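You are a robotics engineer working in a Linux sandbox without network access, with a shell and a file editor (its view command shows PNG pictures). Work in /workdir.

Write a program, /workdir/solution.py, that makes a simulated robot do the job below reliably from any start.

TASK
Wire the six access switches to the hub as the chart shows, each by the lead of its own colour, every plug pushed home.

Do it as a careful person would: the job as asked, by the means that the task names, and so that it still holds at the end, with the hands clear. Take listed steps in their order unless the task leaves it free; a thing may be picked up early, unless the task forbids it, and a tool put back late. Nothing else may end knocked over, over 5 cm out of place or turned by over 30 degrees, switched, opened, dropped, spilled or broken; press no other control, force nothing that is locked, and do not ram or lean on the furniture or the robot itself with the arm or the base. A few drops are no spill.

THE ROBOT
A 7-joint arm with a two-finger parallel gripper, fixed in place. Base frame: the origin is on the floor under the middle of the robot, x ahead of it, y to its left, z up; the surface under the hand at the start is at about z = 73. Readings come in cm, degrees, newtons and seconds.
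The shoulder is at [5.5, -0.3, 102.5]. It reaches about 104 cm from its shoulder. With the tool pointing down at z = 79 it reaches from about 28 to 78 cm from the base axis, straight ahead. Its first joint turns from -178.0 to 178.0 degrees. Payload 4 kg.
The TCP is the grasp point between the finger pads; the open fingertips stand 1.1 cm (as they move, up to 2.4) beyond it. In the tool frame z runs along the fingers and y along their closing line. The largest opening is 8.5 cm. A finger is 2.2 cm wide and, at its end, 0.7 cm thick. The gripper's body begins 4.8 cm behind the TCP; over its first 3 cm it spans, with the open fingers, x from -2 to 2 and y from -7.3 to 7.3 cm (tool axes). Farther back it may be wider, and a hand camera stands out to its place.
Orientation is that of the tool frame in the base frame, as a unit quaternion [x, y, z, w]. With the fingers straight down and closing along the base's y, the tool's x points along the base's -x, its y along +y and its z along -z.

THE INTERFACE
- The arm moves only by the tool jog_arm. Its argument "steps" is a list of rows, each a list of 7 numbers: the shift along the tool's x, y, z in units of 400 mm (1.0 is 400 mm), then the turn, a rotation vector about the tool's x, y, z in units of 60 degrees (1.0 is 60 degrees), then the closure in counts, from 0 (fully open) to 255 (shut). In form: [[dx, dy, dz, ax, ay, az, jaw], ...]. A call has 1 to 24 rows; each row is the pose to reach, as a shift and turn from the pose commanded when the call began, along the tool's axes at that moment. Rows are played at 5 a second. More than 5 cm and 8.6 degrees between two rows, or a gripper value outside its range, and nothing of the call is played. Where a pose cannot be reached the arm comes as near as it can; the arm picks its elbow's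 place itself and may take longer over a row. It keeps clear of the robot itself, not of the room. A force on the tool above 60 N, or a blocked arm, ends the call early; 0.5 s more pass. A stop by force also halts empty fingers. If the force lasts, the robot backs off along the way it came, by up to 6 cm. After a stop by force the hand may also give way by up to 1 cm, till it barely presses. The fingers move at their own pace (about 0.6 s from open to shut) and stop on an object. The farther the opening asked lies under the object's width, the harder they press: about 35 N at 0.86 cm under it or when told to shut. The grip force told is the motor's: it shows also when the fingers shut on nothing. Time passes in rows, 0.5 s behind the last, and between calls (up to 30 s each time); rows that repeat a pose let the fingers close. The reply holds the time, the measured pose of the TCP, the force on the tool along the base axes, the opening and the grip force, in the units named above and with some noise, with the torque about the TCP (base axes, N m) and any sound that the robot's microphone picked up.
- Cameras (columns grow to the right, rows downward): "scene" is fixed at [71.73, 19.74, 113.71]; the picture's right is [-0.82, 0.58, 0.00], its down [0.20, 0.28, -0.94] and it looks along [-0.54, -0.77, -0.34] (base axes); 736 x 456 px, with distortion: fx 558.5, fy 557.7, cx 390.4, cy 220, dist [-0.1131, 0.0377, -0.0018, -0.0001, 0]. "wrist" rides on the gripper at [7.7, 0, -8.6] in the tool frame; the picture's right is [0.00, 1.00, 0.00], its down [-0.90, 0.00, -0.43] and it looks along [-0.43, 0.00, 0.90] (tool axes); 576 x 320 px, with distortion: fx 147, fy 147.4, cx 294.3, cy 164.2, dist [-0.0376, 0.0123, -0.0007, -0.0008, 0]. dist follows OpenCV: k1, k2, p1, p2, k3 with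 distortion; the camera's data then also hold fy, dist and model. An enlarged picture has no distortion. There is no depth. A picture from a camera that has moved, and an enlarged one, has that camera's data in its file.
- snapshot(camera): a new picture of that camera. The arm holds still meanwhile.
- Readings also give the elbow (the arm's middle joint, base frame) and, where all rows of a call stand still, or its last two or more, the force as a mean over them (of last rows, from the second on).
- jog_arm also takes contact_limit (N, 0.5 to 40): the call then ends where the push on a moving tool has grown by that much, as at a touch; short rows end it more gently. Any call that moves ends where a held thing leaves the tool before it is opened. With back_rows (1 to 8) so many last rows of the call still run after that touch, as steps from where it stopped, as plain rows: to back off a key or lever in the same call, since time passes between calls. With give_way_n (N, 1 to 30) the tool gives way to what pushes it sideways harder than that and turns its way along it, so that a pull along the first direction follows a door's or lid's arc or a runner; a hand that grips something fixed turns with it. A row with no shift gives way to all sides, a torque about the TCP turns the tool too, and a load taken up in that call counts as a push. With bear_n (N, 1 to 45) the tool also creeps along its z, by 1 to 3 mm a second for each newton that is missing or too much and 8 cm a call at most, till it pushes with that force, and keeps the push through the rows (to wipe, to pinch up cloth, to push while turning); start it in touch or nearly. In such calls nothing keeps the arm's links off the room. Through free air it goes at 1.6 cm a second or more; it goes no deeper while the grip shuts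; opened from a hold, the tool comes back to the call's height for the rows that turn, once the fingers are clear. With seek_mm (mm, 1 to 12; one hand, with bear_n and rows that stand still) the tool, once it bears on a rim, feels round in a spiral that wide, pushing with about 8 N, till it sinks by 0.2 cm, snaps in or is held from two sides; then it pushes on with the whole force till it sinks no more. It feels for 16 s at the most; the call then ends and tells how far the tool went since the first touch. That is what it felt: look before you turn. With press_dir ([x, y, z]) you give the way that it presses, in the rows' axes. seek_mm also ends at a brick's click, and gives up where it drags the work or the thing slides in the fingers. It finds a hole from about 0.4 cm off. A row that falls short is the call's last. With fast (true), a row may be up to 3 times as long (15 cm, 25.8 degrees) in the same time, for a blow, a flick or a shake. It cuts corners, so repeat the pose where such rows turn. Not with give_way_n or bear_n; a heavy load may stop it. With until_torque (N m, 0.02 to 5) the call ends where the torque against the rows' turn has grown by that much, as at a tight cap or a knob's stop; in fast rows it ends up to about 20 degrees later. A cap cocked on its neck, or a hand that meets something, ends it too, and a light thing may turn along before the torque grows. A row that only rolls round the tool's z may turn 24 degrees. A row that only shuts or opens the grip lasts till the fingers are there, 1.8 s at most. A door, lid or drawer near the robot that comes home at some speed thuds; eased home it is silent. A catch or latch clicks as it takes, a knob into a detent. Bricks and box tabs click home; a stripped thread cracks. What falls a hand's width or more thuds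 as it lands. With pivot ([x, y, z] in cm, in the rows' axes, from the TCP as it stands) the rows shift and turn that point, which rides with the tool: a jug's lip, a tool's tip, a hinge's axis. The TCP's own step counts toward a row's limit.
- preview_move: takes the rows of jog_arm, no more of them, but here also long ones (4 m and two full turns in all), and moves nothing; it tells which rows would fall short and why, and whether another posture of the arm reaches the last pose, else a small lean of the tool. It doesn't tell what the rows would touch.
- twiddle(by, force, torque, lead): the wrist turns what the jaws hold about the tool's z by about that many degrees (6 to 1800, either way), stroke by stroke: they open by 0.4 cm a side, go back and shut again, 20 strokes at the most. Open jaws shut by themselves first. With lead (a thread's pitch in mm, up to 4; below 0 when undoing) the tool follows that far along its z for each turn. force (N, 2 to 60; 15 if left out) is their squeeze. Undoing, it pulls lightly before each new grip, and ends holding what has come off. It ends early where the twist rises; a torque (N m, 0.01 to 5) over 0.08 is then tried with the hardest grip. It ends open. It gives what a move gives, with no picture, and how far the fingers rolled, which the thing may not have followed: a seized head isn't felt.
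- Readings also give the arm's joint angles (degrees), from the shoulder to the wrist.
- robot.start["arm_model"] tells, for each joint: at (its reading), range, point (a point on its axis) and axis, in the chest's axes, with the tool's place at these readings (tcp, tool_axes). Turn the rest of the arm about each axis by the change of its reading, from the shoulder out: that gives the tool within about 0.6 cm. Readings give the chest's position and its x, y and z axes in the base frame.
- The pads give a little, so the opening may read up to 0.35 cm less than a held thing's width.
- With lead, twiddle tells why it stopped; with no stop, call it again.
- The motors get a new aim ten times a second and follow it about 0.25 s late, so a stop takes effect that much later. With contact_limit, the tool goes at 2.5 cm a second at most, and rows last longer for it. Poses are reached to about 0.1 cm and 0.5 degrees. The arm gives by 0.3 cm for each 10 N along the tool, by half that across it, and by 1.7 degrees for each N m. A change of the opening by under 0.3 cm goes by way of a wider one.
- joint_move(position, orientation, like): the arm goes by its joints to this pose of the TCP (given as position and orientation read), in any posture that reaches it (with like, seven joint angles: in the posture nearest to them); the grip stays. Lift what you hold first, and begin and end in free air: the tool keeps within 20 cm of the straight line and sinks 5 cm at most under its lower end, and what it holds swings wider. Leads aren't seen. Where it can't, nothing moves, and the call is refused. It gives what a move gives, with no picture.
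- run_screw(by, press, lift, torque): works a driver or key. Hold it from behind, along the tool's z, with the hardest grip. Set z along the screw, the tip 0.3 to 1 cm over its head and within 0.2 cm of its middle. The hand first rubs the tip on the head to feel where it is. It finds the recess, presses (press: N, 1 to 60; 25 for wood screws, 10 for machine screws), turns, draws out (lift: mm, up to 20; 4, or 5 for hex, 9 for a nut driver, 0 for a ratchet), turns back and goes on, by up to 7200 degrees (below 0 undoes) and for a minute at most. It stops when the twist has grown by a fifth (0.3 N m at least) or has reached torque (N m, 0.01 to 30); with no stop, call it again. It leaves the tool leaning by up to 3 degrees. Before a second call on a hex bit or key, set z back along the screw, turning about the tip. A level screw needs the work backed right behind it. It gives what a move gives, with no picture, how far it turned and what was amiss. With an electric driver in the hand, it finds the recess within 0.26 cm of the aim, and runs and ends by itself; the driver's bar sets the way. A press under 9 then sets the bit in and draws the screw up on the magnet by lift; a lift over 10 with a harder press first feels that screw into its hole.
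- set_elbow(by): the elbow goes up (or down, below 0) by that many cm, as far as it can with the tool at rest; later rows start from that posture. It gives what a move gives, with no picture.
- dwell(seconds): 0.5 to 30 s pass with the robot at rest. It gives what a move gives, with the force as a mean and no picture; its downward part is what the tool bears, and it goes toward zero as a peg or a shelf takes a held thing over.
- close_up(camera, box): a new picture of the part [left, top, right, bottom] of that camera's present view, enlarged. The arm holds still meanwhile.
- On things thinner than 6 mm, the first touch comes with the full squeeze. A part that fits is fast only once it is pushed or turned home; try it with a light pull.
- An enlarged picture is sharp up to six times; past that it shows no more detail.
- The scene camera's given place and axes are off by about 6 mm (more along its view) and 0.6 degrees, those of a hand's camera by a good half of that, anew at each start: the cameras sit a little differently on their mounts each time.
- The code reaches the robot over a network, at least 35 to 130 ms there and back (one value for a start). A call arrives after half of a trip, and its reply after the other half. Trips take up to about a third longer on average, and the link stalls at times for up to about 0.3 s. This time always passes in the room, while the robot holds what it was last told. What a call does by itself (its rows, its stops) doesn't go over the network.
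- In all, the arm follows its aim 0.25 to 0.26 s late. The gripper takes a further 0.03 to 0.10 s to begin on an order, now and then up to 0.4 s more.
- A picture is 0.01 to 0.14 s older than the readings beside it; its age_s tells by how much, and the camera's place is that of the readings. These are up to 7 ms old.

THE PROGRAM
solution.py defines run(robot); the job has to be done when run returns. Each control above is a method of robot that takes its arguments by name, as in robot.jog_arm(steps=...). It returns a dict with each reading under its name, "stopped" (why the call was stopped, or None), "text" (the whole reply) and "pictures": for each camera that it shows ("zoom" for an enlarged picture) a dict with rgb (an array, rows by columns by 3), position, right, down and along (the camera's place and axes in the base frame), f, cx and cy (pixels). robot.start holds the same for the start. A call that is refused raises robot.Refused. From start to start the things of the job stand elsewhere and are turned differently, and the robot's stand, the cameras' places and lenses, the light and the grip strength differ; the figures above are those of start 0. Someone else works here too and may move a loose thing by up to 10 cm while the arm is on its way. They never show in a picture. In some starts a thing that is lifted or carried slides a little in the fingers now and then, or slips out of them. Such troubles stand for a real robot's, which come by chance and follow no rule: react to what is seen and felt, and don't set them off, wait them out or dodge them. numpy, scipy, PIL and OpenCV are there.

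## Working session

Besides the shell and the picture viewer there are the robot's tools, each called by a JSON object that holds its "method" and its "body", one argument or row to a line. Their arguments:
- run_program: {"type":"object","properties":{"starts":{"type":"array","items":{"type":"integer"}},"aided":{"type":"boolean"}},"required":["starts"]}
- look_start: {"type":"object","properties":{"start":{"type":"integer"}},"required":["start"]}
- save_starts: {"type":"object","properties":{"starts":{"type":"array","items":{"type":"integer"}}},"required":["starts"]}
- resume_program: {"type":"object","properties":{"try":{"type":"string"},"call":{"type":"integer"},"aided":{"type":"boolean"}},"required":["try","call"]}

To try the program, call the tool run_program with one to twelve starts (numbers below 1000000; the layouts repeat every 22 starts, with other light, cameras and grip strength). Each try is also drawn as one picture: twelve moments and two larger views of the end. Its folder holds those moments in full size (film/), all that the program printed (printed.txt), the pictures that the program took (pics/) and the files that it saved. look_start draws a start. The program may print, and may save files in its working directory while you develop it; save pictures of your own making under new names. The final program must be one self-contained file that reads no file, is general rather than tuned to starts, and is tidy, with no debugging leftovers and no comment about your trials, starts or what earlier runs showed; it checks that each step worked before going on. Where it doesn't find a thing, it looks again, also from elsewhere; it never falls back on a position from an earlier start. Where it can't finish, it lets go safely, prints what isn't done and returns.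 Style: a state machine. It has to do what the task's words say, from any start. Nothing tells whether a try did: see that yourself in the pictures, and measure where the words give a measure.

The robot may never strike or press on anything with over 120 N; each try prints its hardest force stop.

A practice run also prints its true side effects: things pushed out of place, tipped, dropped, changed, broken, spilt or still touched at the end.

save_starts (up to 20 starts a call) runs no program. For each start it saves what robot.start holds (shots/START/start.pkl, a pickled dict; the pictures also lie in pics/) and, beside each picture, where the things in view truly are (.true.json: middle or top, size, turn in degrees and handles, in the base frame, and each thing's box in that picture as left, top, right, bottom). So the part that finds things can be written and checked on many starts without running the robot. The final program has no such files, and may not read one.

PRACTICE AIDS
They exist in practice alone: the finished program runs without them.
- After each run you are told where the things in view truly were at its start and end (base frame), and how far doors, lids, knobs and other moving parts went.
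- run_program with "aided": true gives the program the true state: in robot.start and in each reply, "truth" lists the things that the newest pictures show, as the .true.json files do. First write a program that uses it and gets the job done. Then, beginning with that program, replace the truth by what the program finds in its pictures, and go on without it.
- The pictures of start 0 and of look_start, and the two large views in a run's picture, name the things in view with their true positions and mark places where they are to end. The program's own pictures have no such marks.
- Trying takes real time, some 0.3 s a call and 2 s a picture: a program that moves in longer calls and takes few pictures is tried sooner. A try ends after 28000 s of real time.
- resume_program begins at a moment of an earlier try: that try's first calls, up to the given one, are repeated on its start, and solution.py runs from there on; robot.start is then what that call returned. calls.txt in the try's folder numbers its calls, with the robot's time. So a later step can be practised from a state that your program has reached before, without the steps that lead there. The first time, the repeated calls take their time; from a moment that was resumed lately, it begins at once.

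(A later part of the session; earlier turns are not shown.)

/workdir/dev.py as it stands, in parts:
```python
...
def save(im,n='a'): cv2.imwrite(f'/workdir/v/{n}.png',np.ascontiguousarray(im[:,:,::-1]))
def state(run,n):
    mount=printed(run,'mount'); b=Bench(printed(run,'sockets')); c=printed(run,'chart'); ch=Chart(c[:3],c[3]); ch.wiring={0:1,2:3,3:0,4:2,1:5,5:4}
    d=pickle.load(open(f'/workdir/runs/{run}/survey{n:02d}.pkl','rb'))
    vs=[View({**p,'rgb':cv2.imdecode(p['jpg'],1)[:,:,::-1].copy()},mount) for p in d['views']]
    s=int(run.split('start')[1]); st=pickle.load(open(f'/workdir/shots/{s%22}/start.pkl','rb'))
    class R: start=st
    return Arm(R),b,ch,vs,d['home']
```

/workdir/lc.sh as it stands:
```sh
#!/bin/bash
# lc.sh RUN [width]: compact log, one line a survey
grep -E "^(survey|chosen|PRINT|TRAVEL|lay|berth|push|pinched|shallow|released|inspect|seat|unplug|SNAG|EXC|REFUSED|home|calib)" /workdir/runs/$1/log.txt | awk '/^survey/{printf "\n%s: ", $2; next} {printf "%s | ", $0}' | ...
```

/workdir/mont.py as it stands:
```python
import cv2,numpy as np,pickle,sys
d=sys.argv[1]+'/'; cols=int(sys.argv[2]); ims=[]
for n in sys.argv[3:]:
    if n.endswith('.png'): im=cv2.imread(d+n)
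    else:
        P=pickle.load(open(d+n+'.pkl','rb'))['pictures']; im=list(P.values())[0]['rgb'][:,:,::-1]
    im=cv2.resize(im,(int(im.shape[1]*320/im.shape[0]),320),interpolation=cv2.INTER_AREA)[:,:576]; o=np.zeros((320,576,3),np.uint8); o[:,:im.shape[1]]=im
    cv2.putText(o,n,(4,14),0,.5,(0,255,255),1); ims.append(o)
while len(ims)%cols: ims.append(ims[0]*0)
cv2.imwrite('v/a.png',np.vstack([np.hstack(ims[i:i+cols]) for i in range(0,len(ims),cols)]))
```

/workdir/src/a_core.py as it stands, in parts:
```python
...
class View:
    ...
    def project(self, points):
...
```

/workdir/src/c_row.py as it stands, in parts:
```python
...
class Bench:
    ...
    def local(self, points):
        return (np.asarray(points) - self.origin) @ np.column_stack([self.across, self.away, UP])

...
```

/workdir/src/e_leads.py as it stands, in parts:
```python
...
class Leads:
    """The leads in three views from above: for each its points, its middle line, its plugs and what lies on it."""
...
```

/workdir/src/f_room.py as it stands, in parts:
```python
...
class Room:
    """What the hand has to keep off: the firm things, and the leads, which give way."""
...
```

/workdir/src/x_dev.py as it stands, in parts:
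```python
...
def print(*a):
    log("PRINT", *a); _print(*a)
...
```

View /workdir/v/a.png

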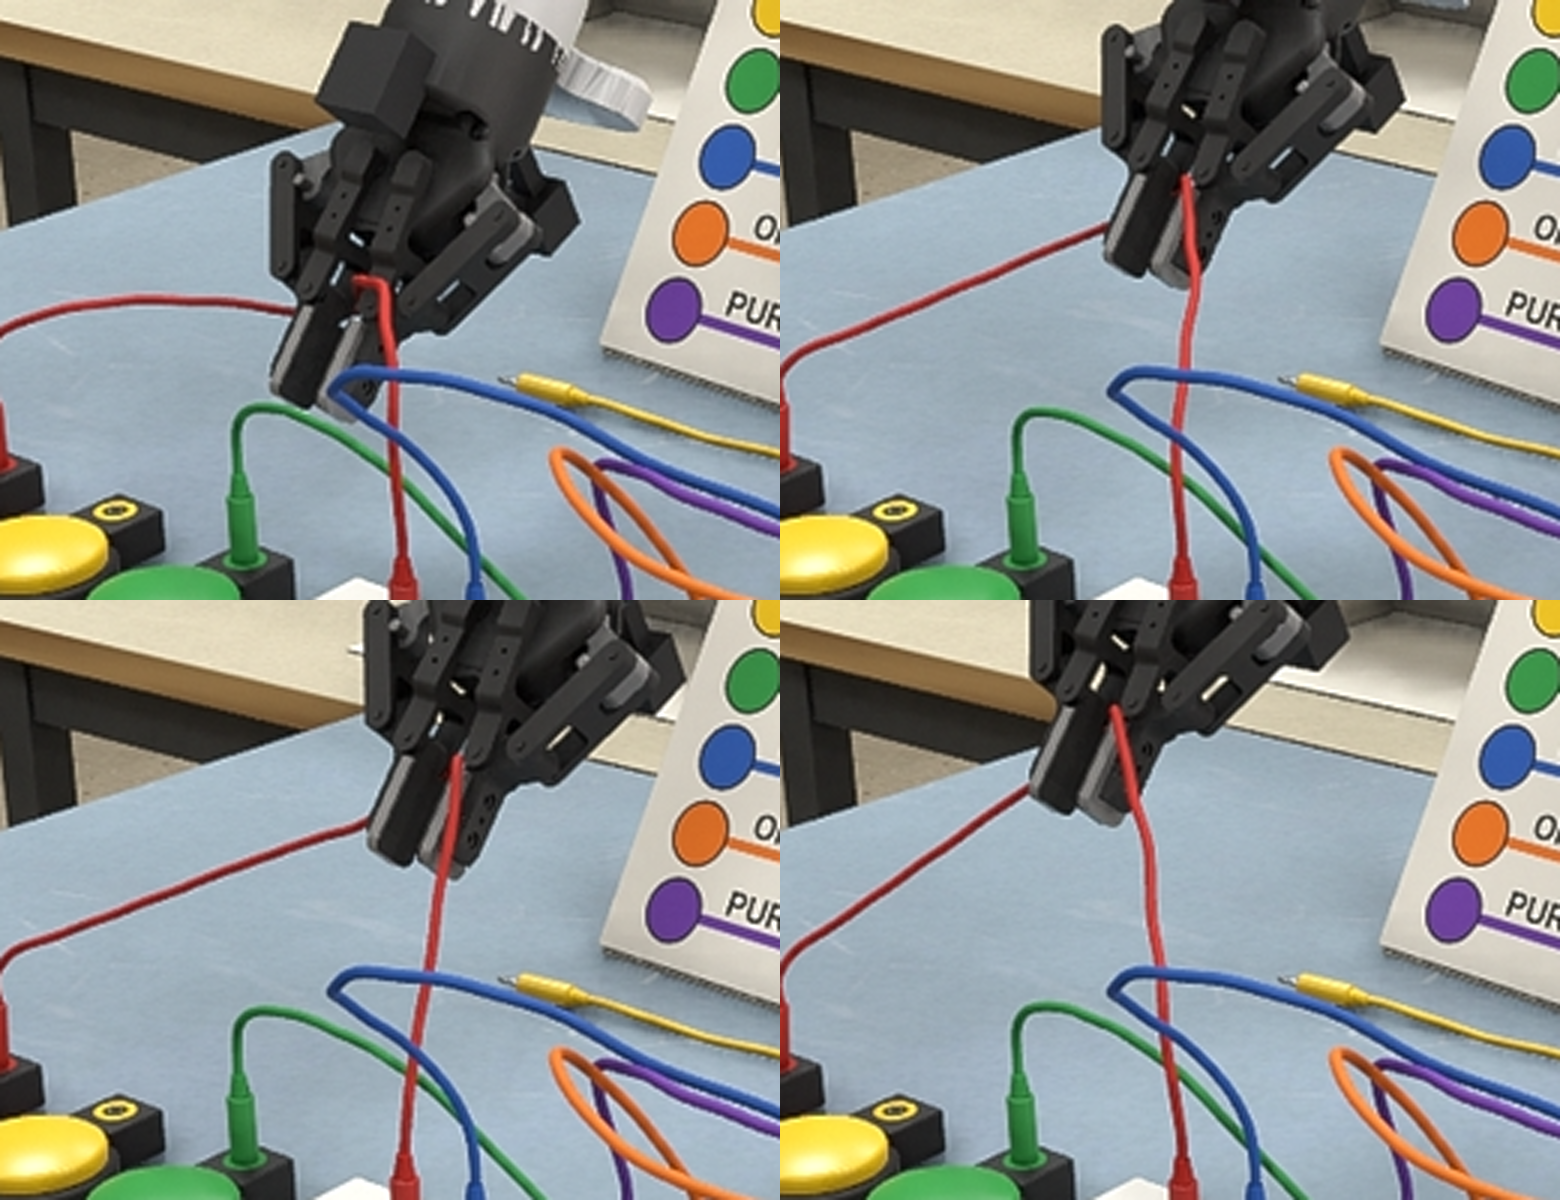

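```bash
cd /workdir && awk '$2>=780 && $2<=835' runs/037_start40/calls.txt | tr '\n' ';'; cat dev.py | head -60
```

```text
621 780.1 s joint_move;622 782.0 s joint_move;623 782.1 s close_up;624 782.2 s close_up;625 782.3 s close_up;626 782.4 s close_up;627 782.5 s close_up;628 782.5 s close_up;629 784.4 s joint_move;630 786.2 s joint_move;631 786.3 s close_up;632 786.4 s close_up;633 786.5 s close_up;634 786.5 s close_up;635 789.4 s jog_arm;636 791.2 s joint_move;637 793.0 s joint_move;638 794.7 s joint_move;639 795.9 s joint_move;640 796.0 s close_up;641 797.4 s jog_arm;642 797.4 s close_up;643 799.5 s jog_arm;644 800.5 s jog_arm;645 801.3 s jog_arm;646 803.1 s jog_arm;647 804.3 s jog_arm;648 805.9 s jog_arm;649 806.0 s close_up;650 807.7 s joint_move;651 810.0 s joint_move;652 812.2 s joint_move;653 814.4 s joint_move;654 816.7 s joint_move;655 817.7 s joint_move;656 817.8 s close_up;657 820.6 s jog_arm;658 821.4 s jog_arm;659 822.2 s jog_arm;660 823.0 s jog_arm;661 825.2 s jog_arm;662 827.4 s jog_arm;663 829.6 s jog_arm;664 831.2 s jog_arm;665 832.2 s jog_arm;666 834.9 s jog_arm;667 835.0 s close_up;import json,glob,re,pickle,time,os,sys
for f in sorted(glob.glob('/workdir/src/[a-w]_*.py')): exec(compile(open(f).read(),f,'exec'))
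def log(*a):
    if a[0]!="softness": print(*a)
np.set_printoptions(precision=3,suppress=True,linewidth=200)
def load(f,mount=None):
    d=json.load(open(f[:-4]+'.json')); d['rgb']=cv2.imread(f)[:,:,::-1].copy(); v=View(d,mount); v.name=os.path.basename(f); return v
def pics(run,mount=None): return [load(f,mount) for f in sorted(glob.glob(f'/workdir/runs/{run}/pics/*.png'),key=lambda f:int(os.path.basename(f).split('_')[0]))]
def printed(run,key):
    for l in open(f'/workdir/runs/{run}/log.txt'):
        if l.startswith(key+' '): return np.array(eval(l[len(key)+1:]))
def save(im,n='a'): cv2.imwrite(f'/workdir/v/{n}.png',np.ascontiguousarray(im[:,:,::-1]))
def state(run,n):
    mount=printed(run,'mount'); b=Bench(printed(run,'sockets')); c=printed(run,'chart'); ch=Chart(c[:3],c[3]); ch.wiring={0:1,2:3,3:0,4:2,1:5,5:4}
    d=pickle.load(open(f'/workdir/runs/{run}/survey{n:02d}.pkl','rb'))
    vs=[View({**p,'rgb':cv2.imdecode(p['jpg'],1)[:,:,::-1].copy()},mount) for p in d['views']]
    s=int(run.split('start')[1]); st=pickle.load(open(f'/workdir/shots/{s%22}/start.pkl','rb'))
    class R: start=st
    return Arm(R),b,ch,vs,d['home']
```

```bash
cd /workdir && cat > t41.py <<'E'
from dev import *
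run='037_start40'
arm,b,ch,vs,home=state(run,12)
L=Leads(vs,b,ch); room=Room(b,ch,set(home),L.points)
P=b.local(room.cables[0]); P=P[P[:,0].argsort()]
print(len(P)); print(P[::max(len(P)//40,1)].round(1))
print(b.local(L.lines[0]).round(1))
E
python3 t41.py; python3 mont.py runs/037_start40/pics 2 640_zoom.png 642_zoom.png 649_zoom.png 656_zoom.png
```

```text
654
[[-32.9   2.    3. ]
 [-32.4   2.    1.8]
 [-32.1   2.2   3.5]
 [-32.1   2.3   3.7]
 [-31.9   2.2   2.9]
 [-31.8   2.3   5. ]
 [-31.6   2.5   3.9]
 [-31.6   2.3   4.8]
 [-31.4   2.4   3.7]
 [-31.4   2.5   4.3]
 [-31.3   2.3   7.2]
 [-31.2   2.7   4.5]
 [-31.1   2.2   4.2]
 [-31.    2.3   7.8]
 [-30.9   2.5   7.2]
 [-30.9   2.7   6.2]
 [-30.7   2.7   5.5]
 [-30.6   2.7   6. ]
 [-30.4   2.2   8.8]
 [-29.7   1.7   9.2]
 [-29.2   1.6  10. ]
 [ -5.6  -0.1   2.4]
 [ -5.5   0.2   4.8]
 [ -5.4  -0.1   2.4]
 [ -5.4  -0.1   3.2]
 [ -5.4   0.2   4.2]
 [ -5.3  -0.2   1.7]
 [ -5.3   0.    6.8]
 [ -5.2   0.2   2.7]
 [ -5.1  -0.1   2.4]
 [ -5.1   0.4   5.5]
 [ -5.1   0.2   5.2]
 [ -5.1   0.2   5.5]
 [ -5.   -0.1   8. ]
 [ -4.9  -0.2   2. ]
 [ -4.9   0.2   6. ]
 [ -4.9  -0.3   3.5]
 [ -4.9  -0.1   5. ]
 [ -4.7  -0.2   2.7]
 [ -4.7  -0.2   4.8]
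 [ -4.7   0.4   3.5]]
[[-5.1  0.   7.6]
 [-5.1  0.1  6.6]
 [-5.2  0.1  5.2]
 [-5.2  0.1  4.1]
 [-5.2 -0.   3. ]
 [-5.2 -0.1  2.1]][ WARN:0@0.007] global loadsave.cpp:275 findDecoder imread_('runs/037_start40/pics/640_zoom.png'): can't open/read file: check file path/integrity
Traceback (most recent call last):
  File "/workdir/mont.py", line 7, in <module>
    im=cv2.resize(im,(int(im.shape[1]*320/im.shape[0]),320),interpolation=cv2.INTER_AREA)[:,:576]; o=np.zeros((320,576,3),np.uint8); o[:,:im.shape[1]]=im
                          ^^^^^^^^
AttributeError: 'NoneType' object has no attribute 'shape'
```

View /workdir/v/a.png

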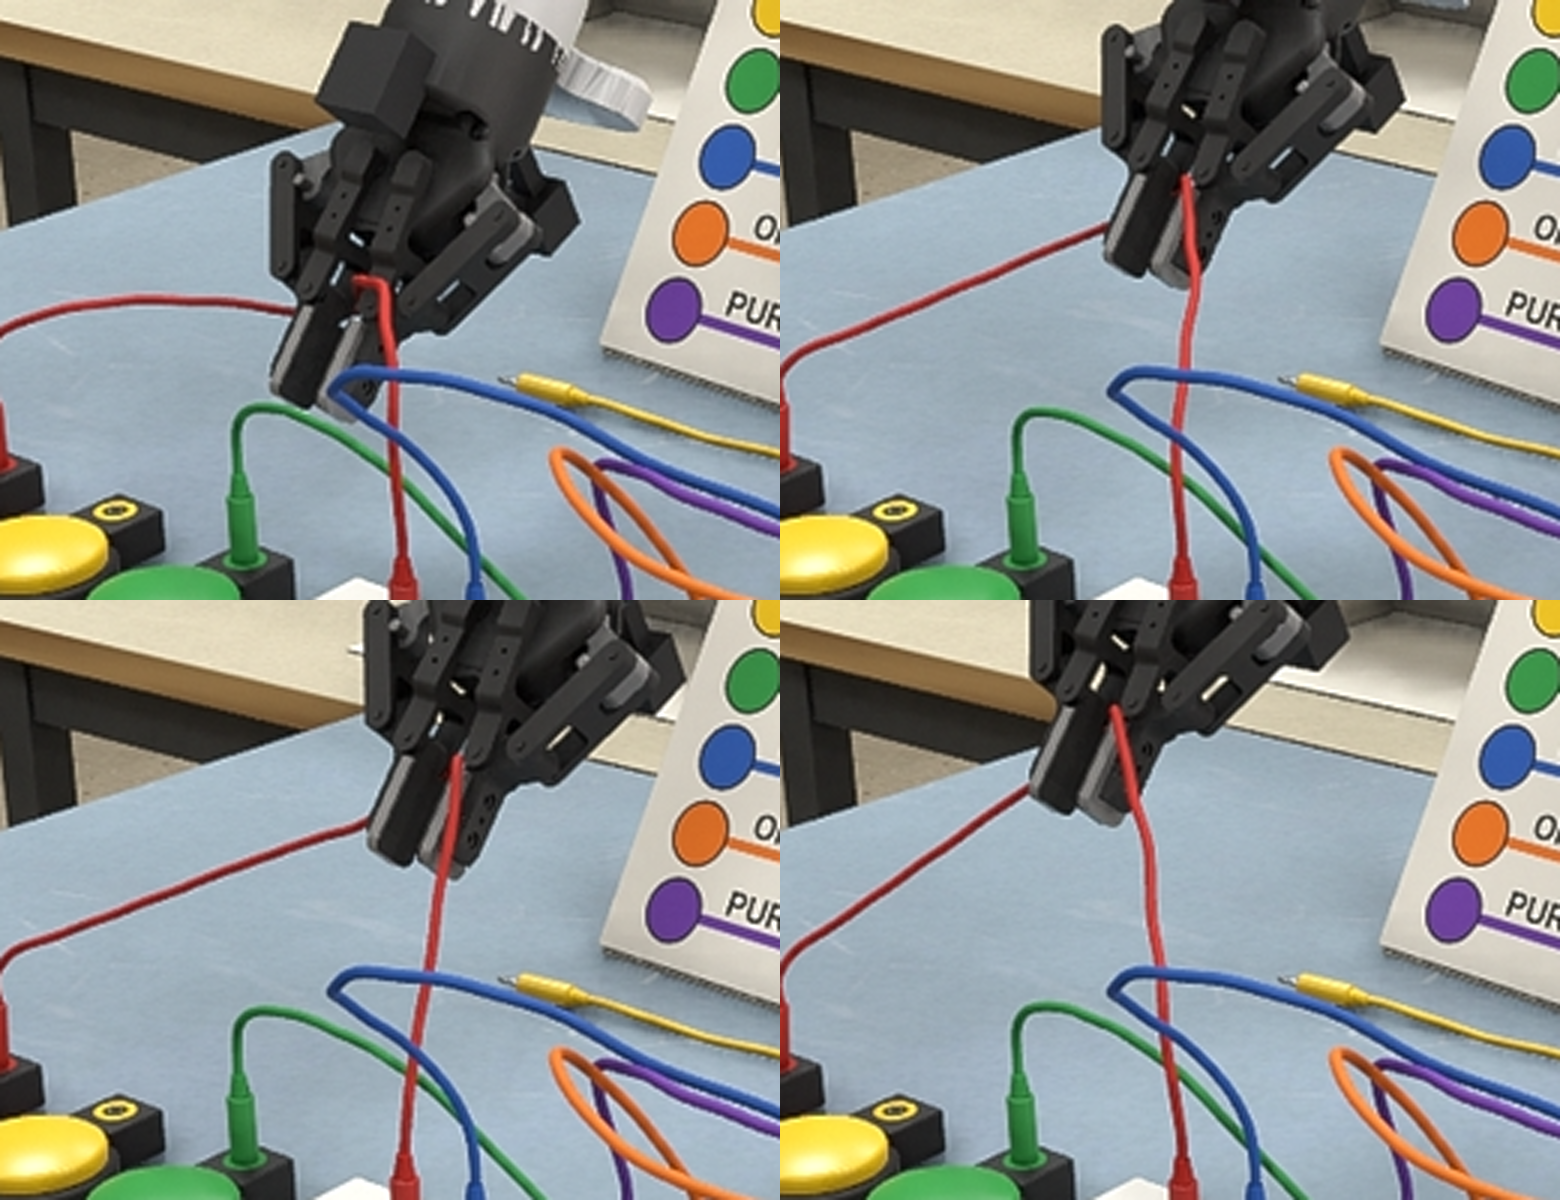

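```bash
cd /workdir && cat src/e_leads.py | sed -n 60,260p; cat sv.py
```

```text
def plug_likeness(views, colour, faces, ways):
    """For many guesses at once: how much of a plug's shape has the colour, less how much around it has."""
    inside = [(s, r) for s in (-0.2, -0.8, -1.35, -1.9, -2.5) for r in (-0.36, 0, 0.36)] + [(-3.1, 0), (-3.5, 0)] * 3
    outside = [(s, r) for s in (-0.3, -1.35, -2.4, -3.3) for r in (-0.78, 0.78)] + [(0.6, 0), (1.0, 0)] * 3
    ahead, aside = np.array(inside + outside).T
    weight = np.r_[np.full(len(inside), 1 / len(inside)), np.full(len(outside), -1 / len(outside))]
    total = 0
    for view in views:
        sides = unit(np.cross(ways, faces - view.place))
        points = faces[:, None] + ahead[:, None] * ways[:, None] + aside[:, None] * sides[:, None]
        total = total + (view.lookup(view.labels, points, -1) == colour) @ weight
    return total / len(views)


def plug_outline(plug, eye, held):
    """Points on a plug's outline as seen from `eye`, and the directions that lead out of it there."""
    ahead, radius, arc, end = HELD_OUTLINE if held else LOOSE_OUTLINE
    side = unit(np.cross(plug.way, plug.face - eye))
    near = np.cross(plug.way, side)
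    centres = plug.at(ahead)
    hidden = np.where(end * ((eye - centres) @ plug.way) > 0, -1, 1)
    points = centres + radius[:, None] * (np.outer(hidden * np.cos(arc), near) + np.outer(np.sin(arc), side))
    return points, np.outer(end, plug.way) + np.outer(np.sign(arc) * (end == 0), side)


def outline_edges(view, plug, search, held):
    """The edge near each outline point: pixels, their normals, and which were found."""
    points, normals = plug_outline(plug, view.place, held)
    pixels = view.project(points)
    across = unit(view.project(points + 0.05 * normals) - pixels)
    scale = view.scale(plug.face)
    steps = np.arange(-search * scale - 1, search * scale + 1.01, 0.5)
    places = (pixels[:, None] + steps[:, None] * across[:, None]).astype(np.float32)
    profile = cv2.remap(view.rgb, places[..., 0], places[..., 1], cv2.INTER_LINEAR).astype(np.float32)
    if held:
        drop = np.linalg.norm(np.diff(cv2.GaussianBlur(np.sqrt(profile + 4), (7, 1), 1.2), axis=1), axis=2) / 5
    else:
        drop = -np.diff(cv2.GaussianBlur(colourfulness(profile, view, plug.colour), (7, 1), 1.2), axis=1).clip(max=0)
    peak = drop.argmax(1)
    weight = drop ** 2 * (np.abs(np.arange(drop.shape[1]) - peak[:, None]) <= 3)
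    offset = weight @ (steps[1:] - 0.25) / (weight.sum(1) + 1e-12)
    found = (drop.max(1) > 0.02) & (peak > 0) & (peak < drop.shape[1] - 1) & view.sees(points, 3)
    return pixels + offset[:, None] * across, across, found


def fit_plug(views, plug, side, spread, searches, held=False):
    """Moves a plug till its outline lies on the edges in the views; its score is the share of the outline that fits.

    `spread` gives the likely errors: along the plug, across it and along `side`, then the tilts to those two.
    """
    axes = np.array([plug.way, np.cross(side, plug.way), side])

    def moved(x):
        way = unit(plug.way + x[3:] @ axes[1:])
        return Plug(plug.colour, plug.middle + x[:3] @ axes + way * BARREL_LENGTH / 2, way)

    def misses(x):
        now = moved(x)
        return np.array([((view.project(plug_outline(now, view.place, held)[0]) - pixels) * across).sum(1) * found
                         for view, (pixels, across, found) in zip(views, edges)])

    x = np.zeros(5)
    for search in searches:
        edges = [outline_edges(view, moved(x), search, held) for view in views]
        x = least_squares(lambda x: np.r_[misses(x).ravel(), x / spread], x, loss="cauchy", f_scale=0.8,
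                          x_scale=spread, ftol=1e-3).x
    allowed = max(1.2, (0.02 if held else 0.04) * max(view.scale(plug.face) for view in views))
    fits = (np.abs(misses(x)) < allowed) & np.array([found for _, _, found in edges])
    result = moved(x)
    result.score = np.mean([fits[:, part].mean() for part in HELD_PARTS]) if held else fits.mean()
    return result


def fit_loose_plug(views, plug):
    side = unit(np.cross(plug.way, UP + 0.01))
    return fit_plug(views, plug, side, np.array([1.0, 1.0, 1.0, 0.5, 0.5]), (0.35, 0.2, 0.15))


def fit_held_plug(view, plug, side, steady):
    """The plug between the fingers, which close along `side`, or None.  It may have slid or turned since it was taken.

    The camera tells a turn less well than a slide, so for a `steady` plug a turn has to fit much better to be believed.
    """
    def doubt(other):
        return 0.08 * np.linalg.norm(other.at(-2.1) - plug.at(-2.1)) \
            + (0.05 if steady else 0.01) * angle_between(other.way, plug.way) ** 0.5

    spread, guesses = np.array([0.4, 0.06, 0.1, 0.02, 0.015]), []
    for slide, swing, aside in product(np.arange(-4, 5) * 0.3, np.arange(-3, 4) * 8, (0, 0.12, -0.12)):
        way = turn(side, swing) @ plug.way
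        guesses.append(Plug(plug.colour, plug.at(-2.1) + (2.1 + slide) * way + aside * side, way))
    best, merit = None, 0.5
    for guess in sorted(guesses, key=doubt):
        if merit > 0.96 - doubt(guess):
            break
        found = fit_plug([view], guess, side, spread, (0.2, 0.1, 0.06, 0.05), held=True)
        if found.score - doubt(found) > merit:
            best, merit = found, found.score - doubt(found)
    return best


def socket_is_bare(views, socket):
    """Whether one of these views shows nothing coloured where a plug would stand in this socket."""
    spine = box_around(socket + np.outer(np.arange(1.2, 3.3, 0.2), UP), 0.25).reshape(8, -1, 3)
    return any(np.mean((view.lookup(view.labels, spine, 0) < 0).all(0)) > 0.6 for view in views)


def standing_gap(view, socket, colour):
    """How far a plug stands out of its socket, by the rims of its barrel; None if the view doesn't show its foot."""
    gaps = np.arange(-0.12, PIN_LENGTH, 0.02)
    toward = heading(view.place - socket)
    rims = socket + np.array([0.54 * level(toward + arc) for arc in range(-50, 51, 10)]) + gaps[:, None, None] * UP
    shades = cv2.GaussianBlur(np.sqrt(view.rgb.astype(np.float32) + 4), (0, 0), 0.8)

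    def edge(height):
        step = view.sample(rims + (height + 0.05) * UP, shades) - view.sample(rims + (height - 0.05) * UP, shades)
        return np.median(np.linalg.norm(step, axis=2), axis=1)

    def share(height, labels):
        return np.isin(view.lookup(view.labels, rims + height * UP, -1), labels).mean(1)

    shown = np.min([*(share(height, (-1, colour)) for height in (-0.25, -0.1)),
                    *(share(height, colour) for height in (0.1, 0.4)),
                    *(1 - share(height, -1) for height in (0.9, 1.5, 2.4))], 0) > 0.7
    foot, shoulder = edge(0) * shown, np.max([edge(BARREL_LENGTH + play) for play in (-0.1, -0.05, 0)], 0)
    best = (np.sqrt(foot) * np.clip(shoulder, 0.2, 0.5)).argmax()
    return gaps[best] if best > 0 and foot[best] > 1.2 else None


def settled(plug, table_z, doubt):
    """The plug flat on the table if it is within `doubt` of that, else no steeper than its height allows."""
    rise = plug.middle[2] - table_z - BARREL_RADIUS
    rise *= rise > doubt
    slope = np.clip(plug.way[2], *np.array([-2, 2]) * rise / BARREL_LENGTH)
    way = np.sqrt(1 - slope ** 2) * level(heading(plug.way)) + slope * UP
    return Plug(plug.colour, np.r_[plug.middle[:2], table_z + BARREL_RADIUS + rise] + way * BARREL_LENGTH / 2, way)


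class Leads:
    """The leads in three views from above: for each its points, its middle line, its plugs and what lies on it."""

    def __init__(self, views, bench, chart):
        self.views, self.bench = views, bench
        for view in views:
            self.blank_fixed_colours(view, bench, chart)
        self.points, self.plugs = [], []
        for colour in range(len(COLOURS)):
            points, girth = self.carve(colour)
            keep = (chart.clearance(points) > 0.7) | (points[:, 2] < bench.table_z + 1.3)
            self.points.append(thinned(points[keep], 0.25))
            self.plugs.append(self.find_plugs(colour, points[keep], girth[keep]))
        self.lines = [whole_line(points) for points in self.points]
        hidden = [hidden_stretches(points, line) for points, line in zip(self.points, self.lines)]
        self.covered_by = [{other for other, points in enumerate(self.points) if other != colour and len(stretch)
                            and cKDTree(points).query(stretch)[0].min() < 0.45} for colour, stretch in enumerate(hidden)]
        self.points = [np.vstack(both) for both in zip(self.points, hidden)]

    @staticmethod
    def blank_fixed_colours(view, bench, chart):
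        """Takes the caps, their socket rings and the chart's discs out of a view's colour labels."""
        circle = np.array([level(yaw) for yaw in range(0, 360, 20)])
        for colour in range(len(COLOURS)):
            cap = bench.caps[colour] + (CAP_RADIUS + 0.15) * circle
            shapes = [np.vstack([cap, cap - 1.1 * UP]), bench.sockets[6 + colour] + (RING_OUTER + 0.15) * circle]
            shapes += [middle + 2.1 * circle[:, :2] @ [chart.across, chart.upward] for middle, _ in chart.marks()]
            blank = np.zeros(view.labels.shape, np.uint8)
            for shape in shapes:
                if view.sees(shape).any():
                    cv2.fillConvexPoly(blank, cv2.convexHull(np.rint(view.project(shape)).astype(np.int32)), 1)
            view.labels[(blank > 0) & (view.labels == colour)] = -1

    def carve(self, colour):
        """Points that have the colour in all views, and the least half-width in cm that it has there."""
        masks = [(view.labels == colour).astype(np.uint8) for view in self.views]
        first = self.views[0]
        rays = first.rays(np.argwhere(masks[0])[:, ::-1])
        rays = rays[rays[:, 2] < -0.3]
        ground = self.bench.local(first.place + rays * (self.bench.table_z - first.place[2]) / rays[:, 2:])
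        rays = rays[(np.abs(ground[:, 0]) < 75) & (ground[:, 1] > -25) & (ground[:, 1] < 50)]
        heights = self.bench.table_z + np.r_[np.arange(0.1, 4, 0.15), np.arange(4, 20, 0.25)]
        points = (first.place + rays[:, None] * ((heights - first.place[2]) / rays[:, 2:])[..., None]).reshape(-1, 3)
        for view, mask in zip(self.views[1:], masks[1:]):
            points = points[view.lookup(mask, points, 0) > 0]
        girth = np.full(len(points), np.inf)
        for view, mask in zip(self.views, masks):
            depth = cv2.distanceTransform(cv2.morphologyEx(mask, cv2.MORPH_CLOSE, disc(2)), cv2.DIST_L2, 5) - 0.5
            girth = np.minimum(girth, view.lookup(depth, points, 0) / view.scale(points))
        return points, girth

    def find_plugs(self, colour, points, girth):
        ways = np.array([np.cos(pitch) * level(yaw) + np.sin(pitch) * UP for yaw in range(0, 360, 10)
                         for pitch in np.radians([-85, -60, -40, -20, 0, 20, 40])])
        ahead = BARREL_LENGTH / 2 + np.arange(-1.0, 1.01, 0.25)
        plugs = []
        for _ in range(5):
            if not len(points) or girth.max() < 0.27:
                break
            near = np.linalg.norm(points - points[girth.argmax()], axis=1)
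            core = (near < 1.5) & (girth > 0.75 * girth.max())
from dev import *
# sv.py run view n1 n2 ...  : flattened survey views
run=sys.argv[1]; k=int(sys.argv[2]); ims=[]
for n in sys.argv[3:]:
    arm,b,ch,vs,home=state(run,int(n))
    sh=Sheet(b.point(0,0,0.5),b.across,-b.away,(-44,44),(-32,13),0.115)
    im=vs[k].sample(sh.grid()); cv2.putText(im,n,(4,16),0,.6,(255,255,0),2); ims.append(im)
if len(ims)%2: ims.append(ims[0]*0)
save(np.vstack([np.hstack(ims[i:i+2]) for i in range(0,len(ims),2)]))
```

```bash
cd /workdir && cat >> t41.py <<'E'
ims=[]
for v in vs:
    im=v.rgb.copy()
    for p in v.project(room.cables[0]): cv2.circle(im,tuple(int(x) for x in p),1,(0,255,255),-1)
    ims.append(cv2.resize(im,(900,int(im.shape[0]*900/im.shape[1])))); print(b.local(v.place))
save(np.vstack(ims))
E
python3 t41.py | tail -3
```

```text
[-16.648   3.779  38.34 ]
[ 0.314 21.543 38.407]
[15.363  3.681 38.41 ]
```

View /workdir/v/a.png

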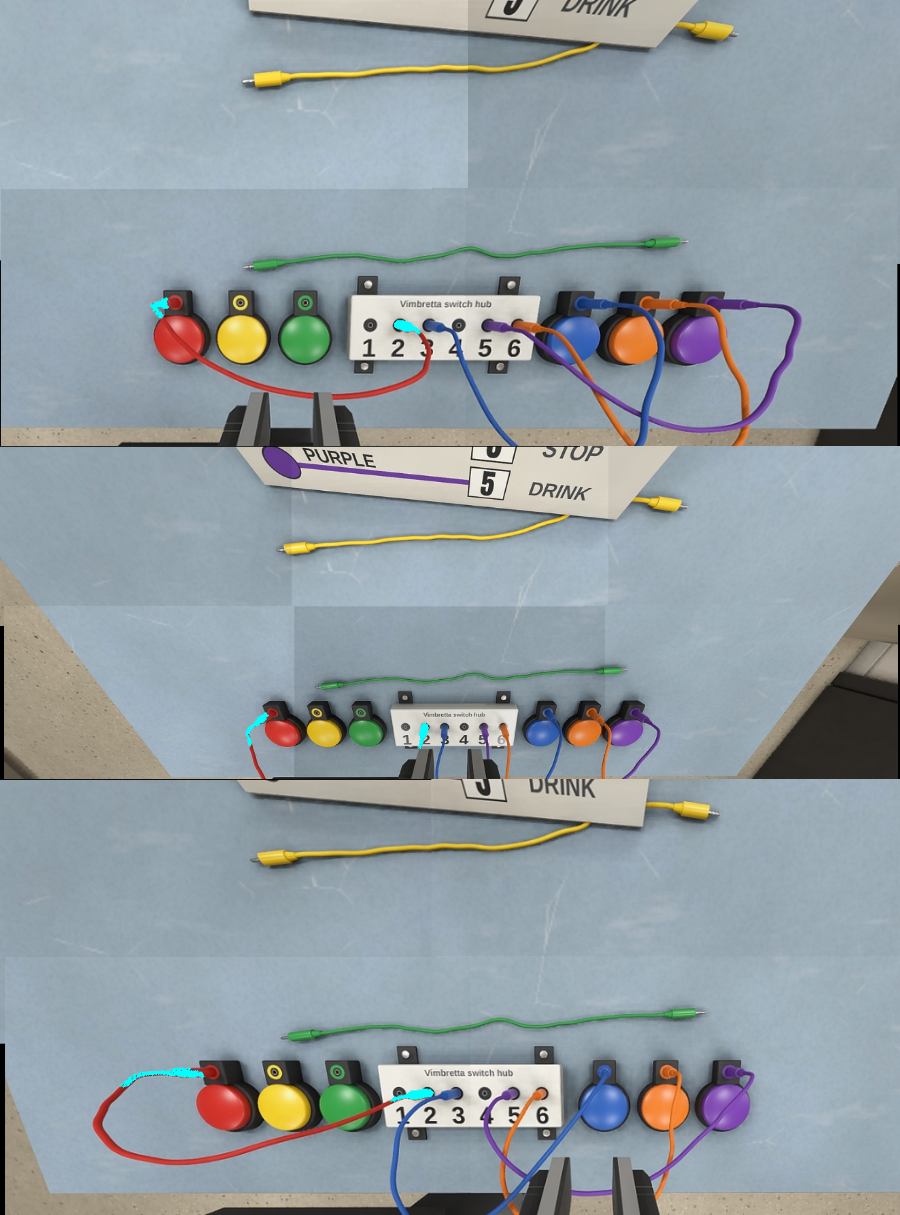

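```bash
cd /workdir && awk '/^survey 20$/,/^survey 32$/' runs/037_start40/log.txt | grep -E "^(survey|down|chosen|refit|look|lay|pinched)" | cut -c1-150; python3 sv.py 037_start40 0 19 20 26 27 30 31
```

```text
survey 20
chosen PICK red [-6.  11.6  2.4] to 1 cost 0.07 tilt 50
look 11 2 [-67.  63. -37.  70. -12.  76. 119.]
refit [-0.    0.01  0.  ] z 0.55 pitch -0.1 yaw 0.0 fit 1.0
down [ 0.01 -0.01  0.39] w 2.54 2.5 [0.  0.2 1.1] True
survey 21
chosen PICK red [-6.1 11.5  2.4] to 1 cost 0.07 tilt 50
look 11 2 [-63.  65. -37.  65. -11.  82. 121.]
refit [-0.   -0.01  0.05] z 0.6 pitch -1.3 yaw 0.1 fit 1.0
down [ 0.05 -0.13  0.41] w 2.54 2.5 [ 1.1 -0.1  1.3] True
survey 22
chosen PICK red [-6.1 11.5  2.4] to 1 cost 0.07 tilt 50
look 11 2 [-62.  65. -36.  63. -10.  84. 121.]
refit [-0.03  0.03  0.1 ] z 0.65 pitch -1.7 yaw 0.1 fit 1.0
down [0.06 0.1  0.4 ] w 2.54 2.5 [-0.6  0.8  1. ] True
survey 23
chosen PINCH red [-6.1 10.1  2.6] to None cost 0.36 tilt 25
down [-0.1  -0.07  0.87] w 2.24 2.2 [ 0.1 -0.4  0. ] True
survey 24
chosen PINCH red [-9.4 10.   2.6] to None cost 1.04 tilt 25
down [ 0.02 -0.17  0.92] w 2.24 2.2 [ 0.  -0.3  0.9] True
survey 25
chosen PICK red [-6.3 11.7  2.4] to 1 cost 0.07 tilt 50
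look 11 2 [-60.  67. -36.  59.  -9.  88. 122.]
refit [ 0.02  0.02 -0.02] z 0.53 pitch -0.4 yaw 0.2 fit 1.0
down [0.04 0.04 0.41] w 2.52 2.5 [-0.2  0.   2.6] True
survey 26
chosen PINCH red [-13.8   8.4   2.6] to None cost 2.11 tilt 25
down [ 0.07 -0.02  0.07] w 2.24 2.2 [0.4 0.1 0.1] False
pinched 0.25
lay (array([-16.6,  10. ,   2.8]), 20) over 14.3
survey 27
chosen PICK red [-8.4 12.   2.5] to 1 cost 0.83 tilt 44
look 8 2 [-92.  49. -52. 133. -30.  14. 121.]
refit [-0.   -0.01  0.01] z 0.56 pitch -0.6 yaw -0.2 fit 1.0
down [0.01 0.01 0.35] w 2.57 2.5 [ 0.4 -0.3  1. ] True
survey 28
chosen PICK red [-8.4 12.   2.5] to 1 cost 0.83 tilt 44
look 8 2 [-92.  49. -52. 134. -32.  14. 122.]
refit [-0.02  0.01 -0.06] z 0.49 pitch -0.1 yaw 0.1 fit 0.94
down [-0.   -0.01  0.34] w 2.57 2.5 [-0.3 -0.1  1.9] True
survey 29
chosen PICK red [-8.3 12.   2.5] to 1 cost 0.82 tilt 44
look 8 2 [-92.  50. -52. 133. -29.  15. 120.]
refit [-0.05  0.01  0.02] z 0.57 pitch -0.5 yaw -0.2 fit 1.0
down [-0.02 -0.05  0.33] w 2.57 2.5 [ 0.4 -0.4  1. ] True
survey 30
chosen PINCH red [-12.3  11.6   2.6] to None cost 1.13 tilt 25
down [-0.08 -0.09  0.06] w 2.24 2.2 [0.6 0.9 0. ] True
pinched 0.2
lay (array([-12.6,   9.4,   2.8]), 20) over 10.1
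survey 31
chosen PICK red [-9.  11.8  2.4] to 1 cost 0.07 tilt 50
look 8 2 [-64.  63. -37.  76. -13.  70. 121.]
refit [ 0.   -0.04  0.02] z 0.57 pitch -1.2 yaw 0.0 fit 1.0
down [-0.04  0.05  0.01] w 2.55 2.5 [-0.7  1.   0. ] True
survey 32
```

View /workdir/v/a.png

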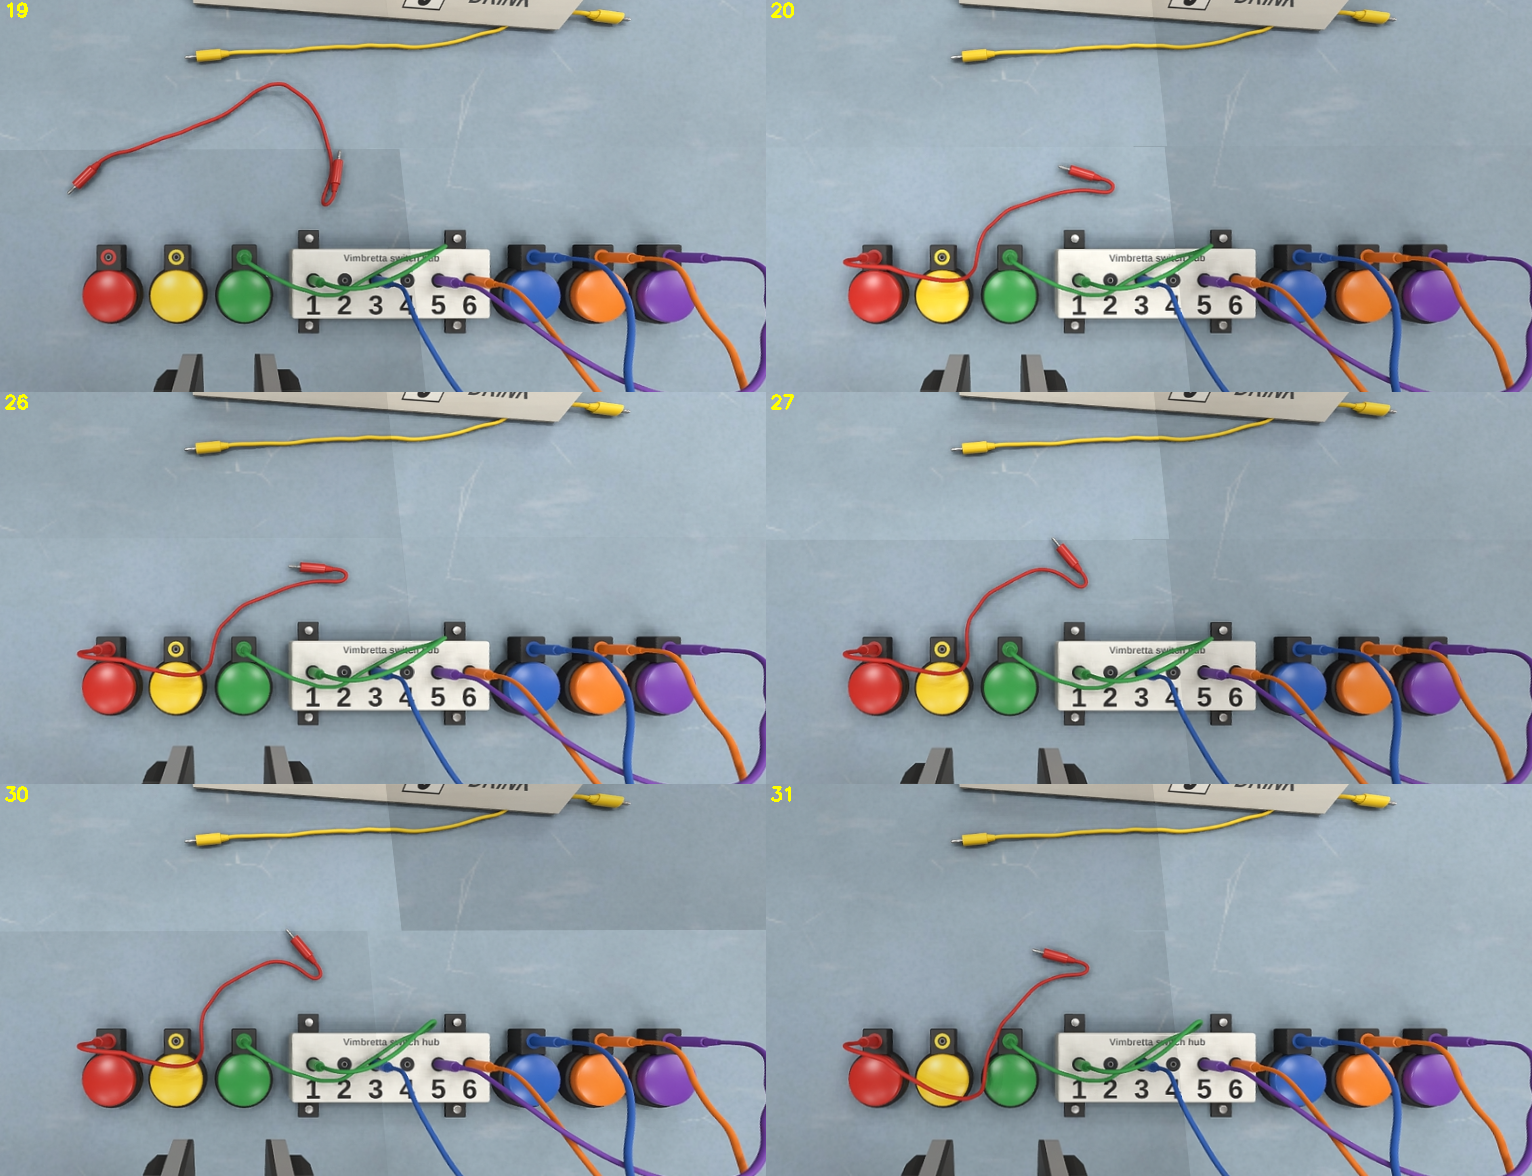

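```bash
cd /workdir && ./lc.sh 037_start46 230;  grep -E "^chart \[|straightened|STOPPED" runs/037_start46/log.txt | cut -c1-150
```

```text
calib 56 0.01 0.03 [6, 6, 6, 6, 6, 6, 3, 4, 3, 3, 4, 3] | 
1: PICK blue [29.1 7.1 2.4] to 10 cost 0.09 tilt 50 | BL 40 tilt 39 | push 0.02 snap | rel gap 0.06 | 
2: PICK blue [ 7.2 24.4 2.2] to 2 cost 2.37 tilt 57 | PRINT blue lead: there is no room for the fingers | 
3: PICK blue [ 7.2 24.2 2.2] to 2 cost 2.23 tilt 66 | PRINT blue lead: there is no room for the fingers | 
4: PINCH blue [ 5.9 22.5 2.6] to None cost 0.59 tilt 25 | pinched 0.23 | lay (([35. , 16.6, 2.8]), 40) over 2.0 | 
5: PICK blue [36.9 17.9 2.4] to 2 cost 0.33 tilt 50 | BL 10 tilt 39 | push 0.03 snap | rel gap -0.03 | 
6: PICK red [-28.8 17.1 2.4] to 6 cost 0.07 tilt 50 | BL 0 tilt 40 | push -0.0 snap | rel gap 0.02 | 
7: PICK red [ 3.8 14.6 2.8] to None cost 0.0 tilt 0 | shallow 1.06 | lay (([ 3. , 16. , 2.8]), 20) over -2.3 | 
8: PICK red [ 1.2 15.4 2.2] to 1 cost 1.36 tilt 57 | BL 0 tilt 32 | push 0.09 snap | push 0.09 snap | rel gap 0.08 | 
9: PICK purple [15. 20.8 2.4] to 11 cost 0.07 tilt 50 | BL 60 tilt 39 | push 0.01 snap | rel gap 0.02 | 
10: PICK purple [-2.6 13.9 2.8] to None cost 0.0 tilt 0 | shallow 1.09 | lay (([-0. , 16. , 2.8]), 160) over -2.3 | 
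11: PICK purple [ 1.4 15.1 2.4] to 4 cost 0.69 tilt 50 | BL 20 tilt 40 | push 0.11 snap | push 0.1 snap | rel gap -0.03 | 
12: PICK green [-28.6 6.4 2.4] to 9 cost 0.26 tilt 50 | PRINT green lead: something is in the fingers' way | 
13: PICK green [-28.6 6.4 2.4] to 9 cost 0.18 tilt 50 | PRINT green lead: something is in the fingers' way | 
14: PICK orange [15.1 12.1 2.4] to 7 cost 0.24 tilt 50 | BL 50 tilt 39 | push -0.04 snap | rel gap 0.04 | 
15: PICK orange [-10.6 10.9 2.4] to 5 cost 0.11 tilt 50 | BL 20 tilt 40 | push 0.03 snap | rel gap -0.05 | 
16: PICK green [-27.4 4.4 2.8] to None cost 0.09 tilt 0 | shallow 1.1 | lay (([-30. , 14. , 2.8]), -180) over -2.3 | TRAVEL FAILED 2 None | SNAGGED [ 0.1 -1.2 -5.2] row 3: LIMIT | SNAGGED [ 0.9 -0.3 -4.4] row 2: LIMIT | SNAGGED [ 
17: inspect 0 35 {} | inspect -30 35 {} | inspect 30 35 {} | inspect -60 35 {} | seat 6 0.0 | PRINT red lead: a plug has come out | rel gap 1.32 | 
18: PICK green [15.8 6.4 2.8] to None cost 2.42 tilt 0 | shallow 1.05 | lay (([15.7, 14. , 2.4]), 0) over -3.0 | 
19: PINCH green [-19.8 5.1 2.6] to None cost 0.6 tilt 25 | pinched 0.25 | lay (([-23.8, 14. , 2.8]), -180) over -0.1 | 
20: PICK green [13.6 10.3 2.8] to None cost 1.48 tilt 0 | PRINT green lead: there is no room for the fingers | 
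21: PICK red [-31.2 -9.4 2.2] to 6 cost 2.23 tilt 57 | BL 0 tilt 33 | push 0.04 snap | push 0.04 snap | rel gap 2.77e-17 | 
22: PICK green [-26.3 13.5 2.4] to 9 cost 0.07 tilt 50 | BL 10 tilt 39 | push 0.02 snap | rel gap 0.04 | 
23: PINCH green [9.5 6.3 3.8] to None cost 1.09 tilt 0 | pinched 0.23 | lay (([12. , 12.9, 2.5]), -160) over 0.9 | 
24: PICK green [15.1 13.6 2.4] to 0 cost 1.27 tilt 50 | BL 0 tilt 39 | push -0.02 snap | rel gap 0.12 | 
25: FREE yellow [ 3.6 26.8 2.6] to None cost 6.0 tilt 24 | 
26: FREE yellow [15. 24.7 2.6] to None cost 2.57 tilt 24 | 
27: PINCH yellow [22.3 24.6 3.8] to None cost 0.55 tilt 45 | pinched 0.28 | lay (([-29.1, 14. , 2.6]), -180) over 5.9 | 
28: PICK yellow [-34.9 13.3 2.8] to 8 cost 0.0 tilt 66 | PRINT yellow lead: the plug is not where it was seen | 
29: PICK yellow [-33.3 13.8 3.2] to 8 cost 0.0 tilt 34 | BL 0 tilt 39 | push -0.01 snap | rel gap None | 
30: PICK yellow [-4.6 12.4 2.2] to 3 cost 1.34 tilt 57 | BL 0 tilt 33 | push 0.46 | push 0.02 snap | rel gap None | 
31: inspect 0 35 {8: 0.02, 9: 0.04, 6: 0.02} | inspect 0 35 {0: 0.06, 1: 0.14, 3: 0.06, 4: 0.08, 5: 0.06} | inspect 30 35 {0: 0.06, 1: 0.14, 3: 0.06, 4: 0.08, 5: 0.06} | inspect -30 25 {0: 0.06, 1: 0.14, 3: 0.06, 4: 0.08, 5: 0.06,
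32: inspect 0 35 {8: 0.06, 9: 0.04, 6: 0.06} | inspect 0 35 {0: 0.08, 1: 0.12, 3: 0.06, 5: 0.06} | inspect 30 35 {0: 0.08, 1: 0.12, 3: 0.06, 5: 0.06} | inspect -30 25 {0: 0.08, 1: 0.12, 3: 0.06, 5: 0.06, 2: 0.14} | inspect 60 35 {
33: inspect 0 35 {8: 0.04, 9: 0.04, 6: 0.02} | inspect 0 35 {0: 0.08, 1: 0.14, 3: 0.06, 5: 0.08} | inspect 30 35 {0: 0.08, 1: 0.14, 3: 0.06, 5: 0.08} | inspect -30 25 {0: 0.08, 1: 0.14, 3: 0.06, 5: 0.08, 2: 0.1} | inspect 60 35 {0
34: inspect 0 35 {8: 0.04, 9: 0.04, 6: 0.04} | inspect 0 35 {0: 0.06, 1: 0.06, 3: 0.06, 5: 0.1} | inspect 30 35 {0: 0.06, 1: 0.06, 3: 0.06, 5: 0.1} | inspect -30 25 {0: 0.06, 1: 0.06, 3: 0.06, 5: 0.1, 2: 0.08} | inspect 60 35 {0: 

chart [35.52743250124797, -64.54646429338408, 73.98609162579561, -141.99091490493765]
chart [35.56751418907343, -64.51409297506777, 74.004139604687, -142.09476679024712]
chart [35.11096316824811, -64.16338666502399, 73.96686506456888, -143.0924255500325]
```

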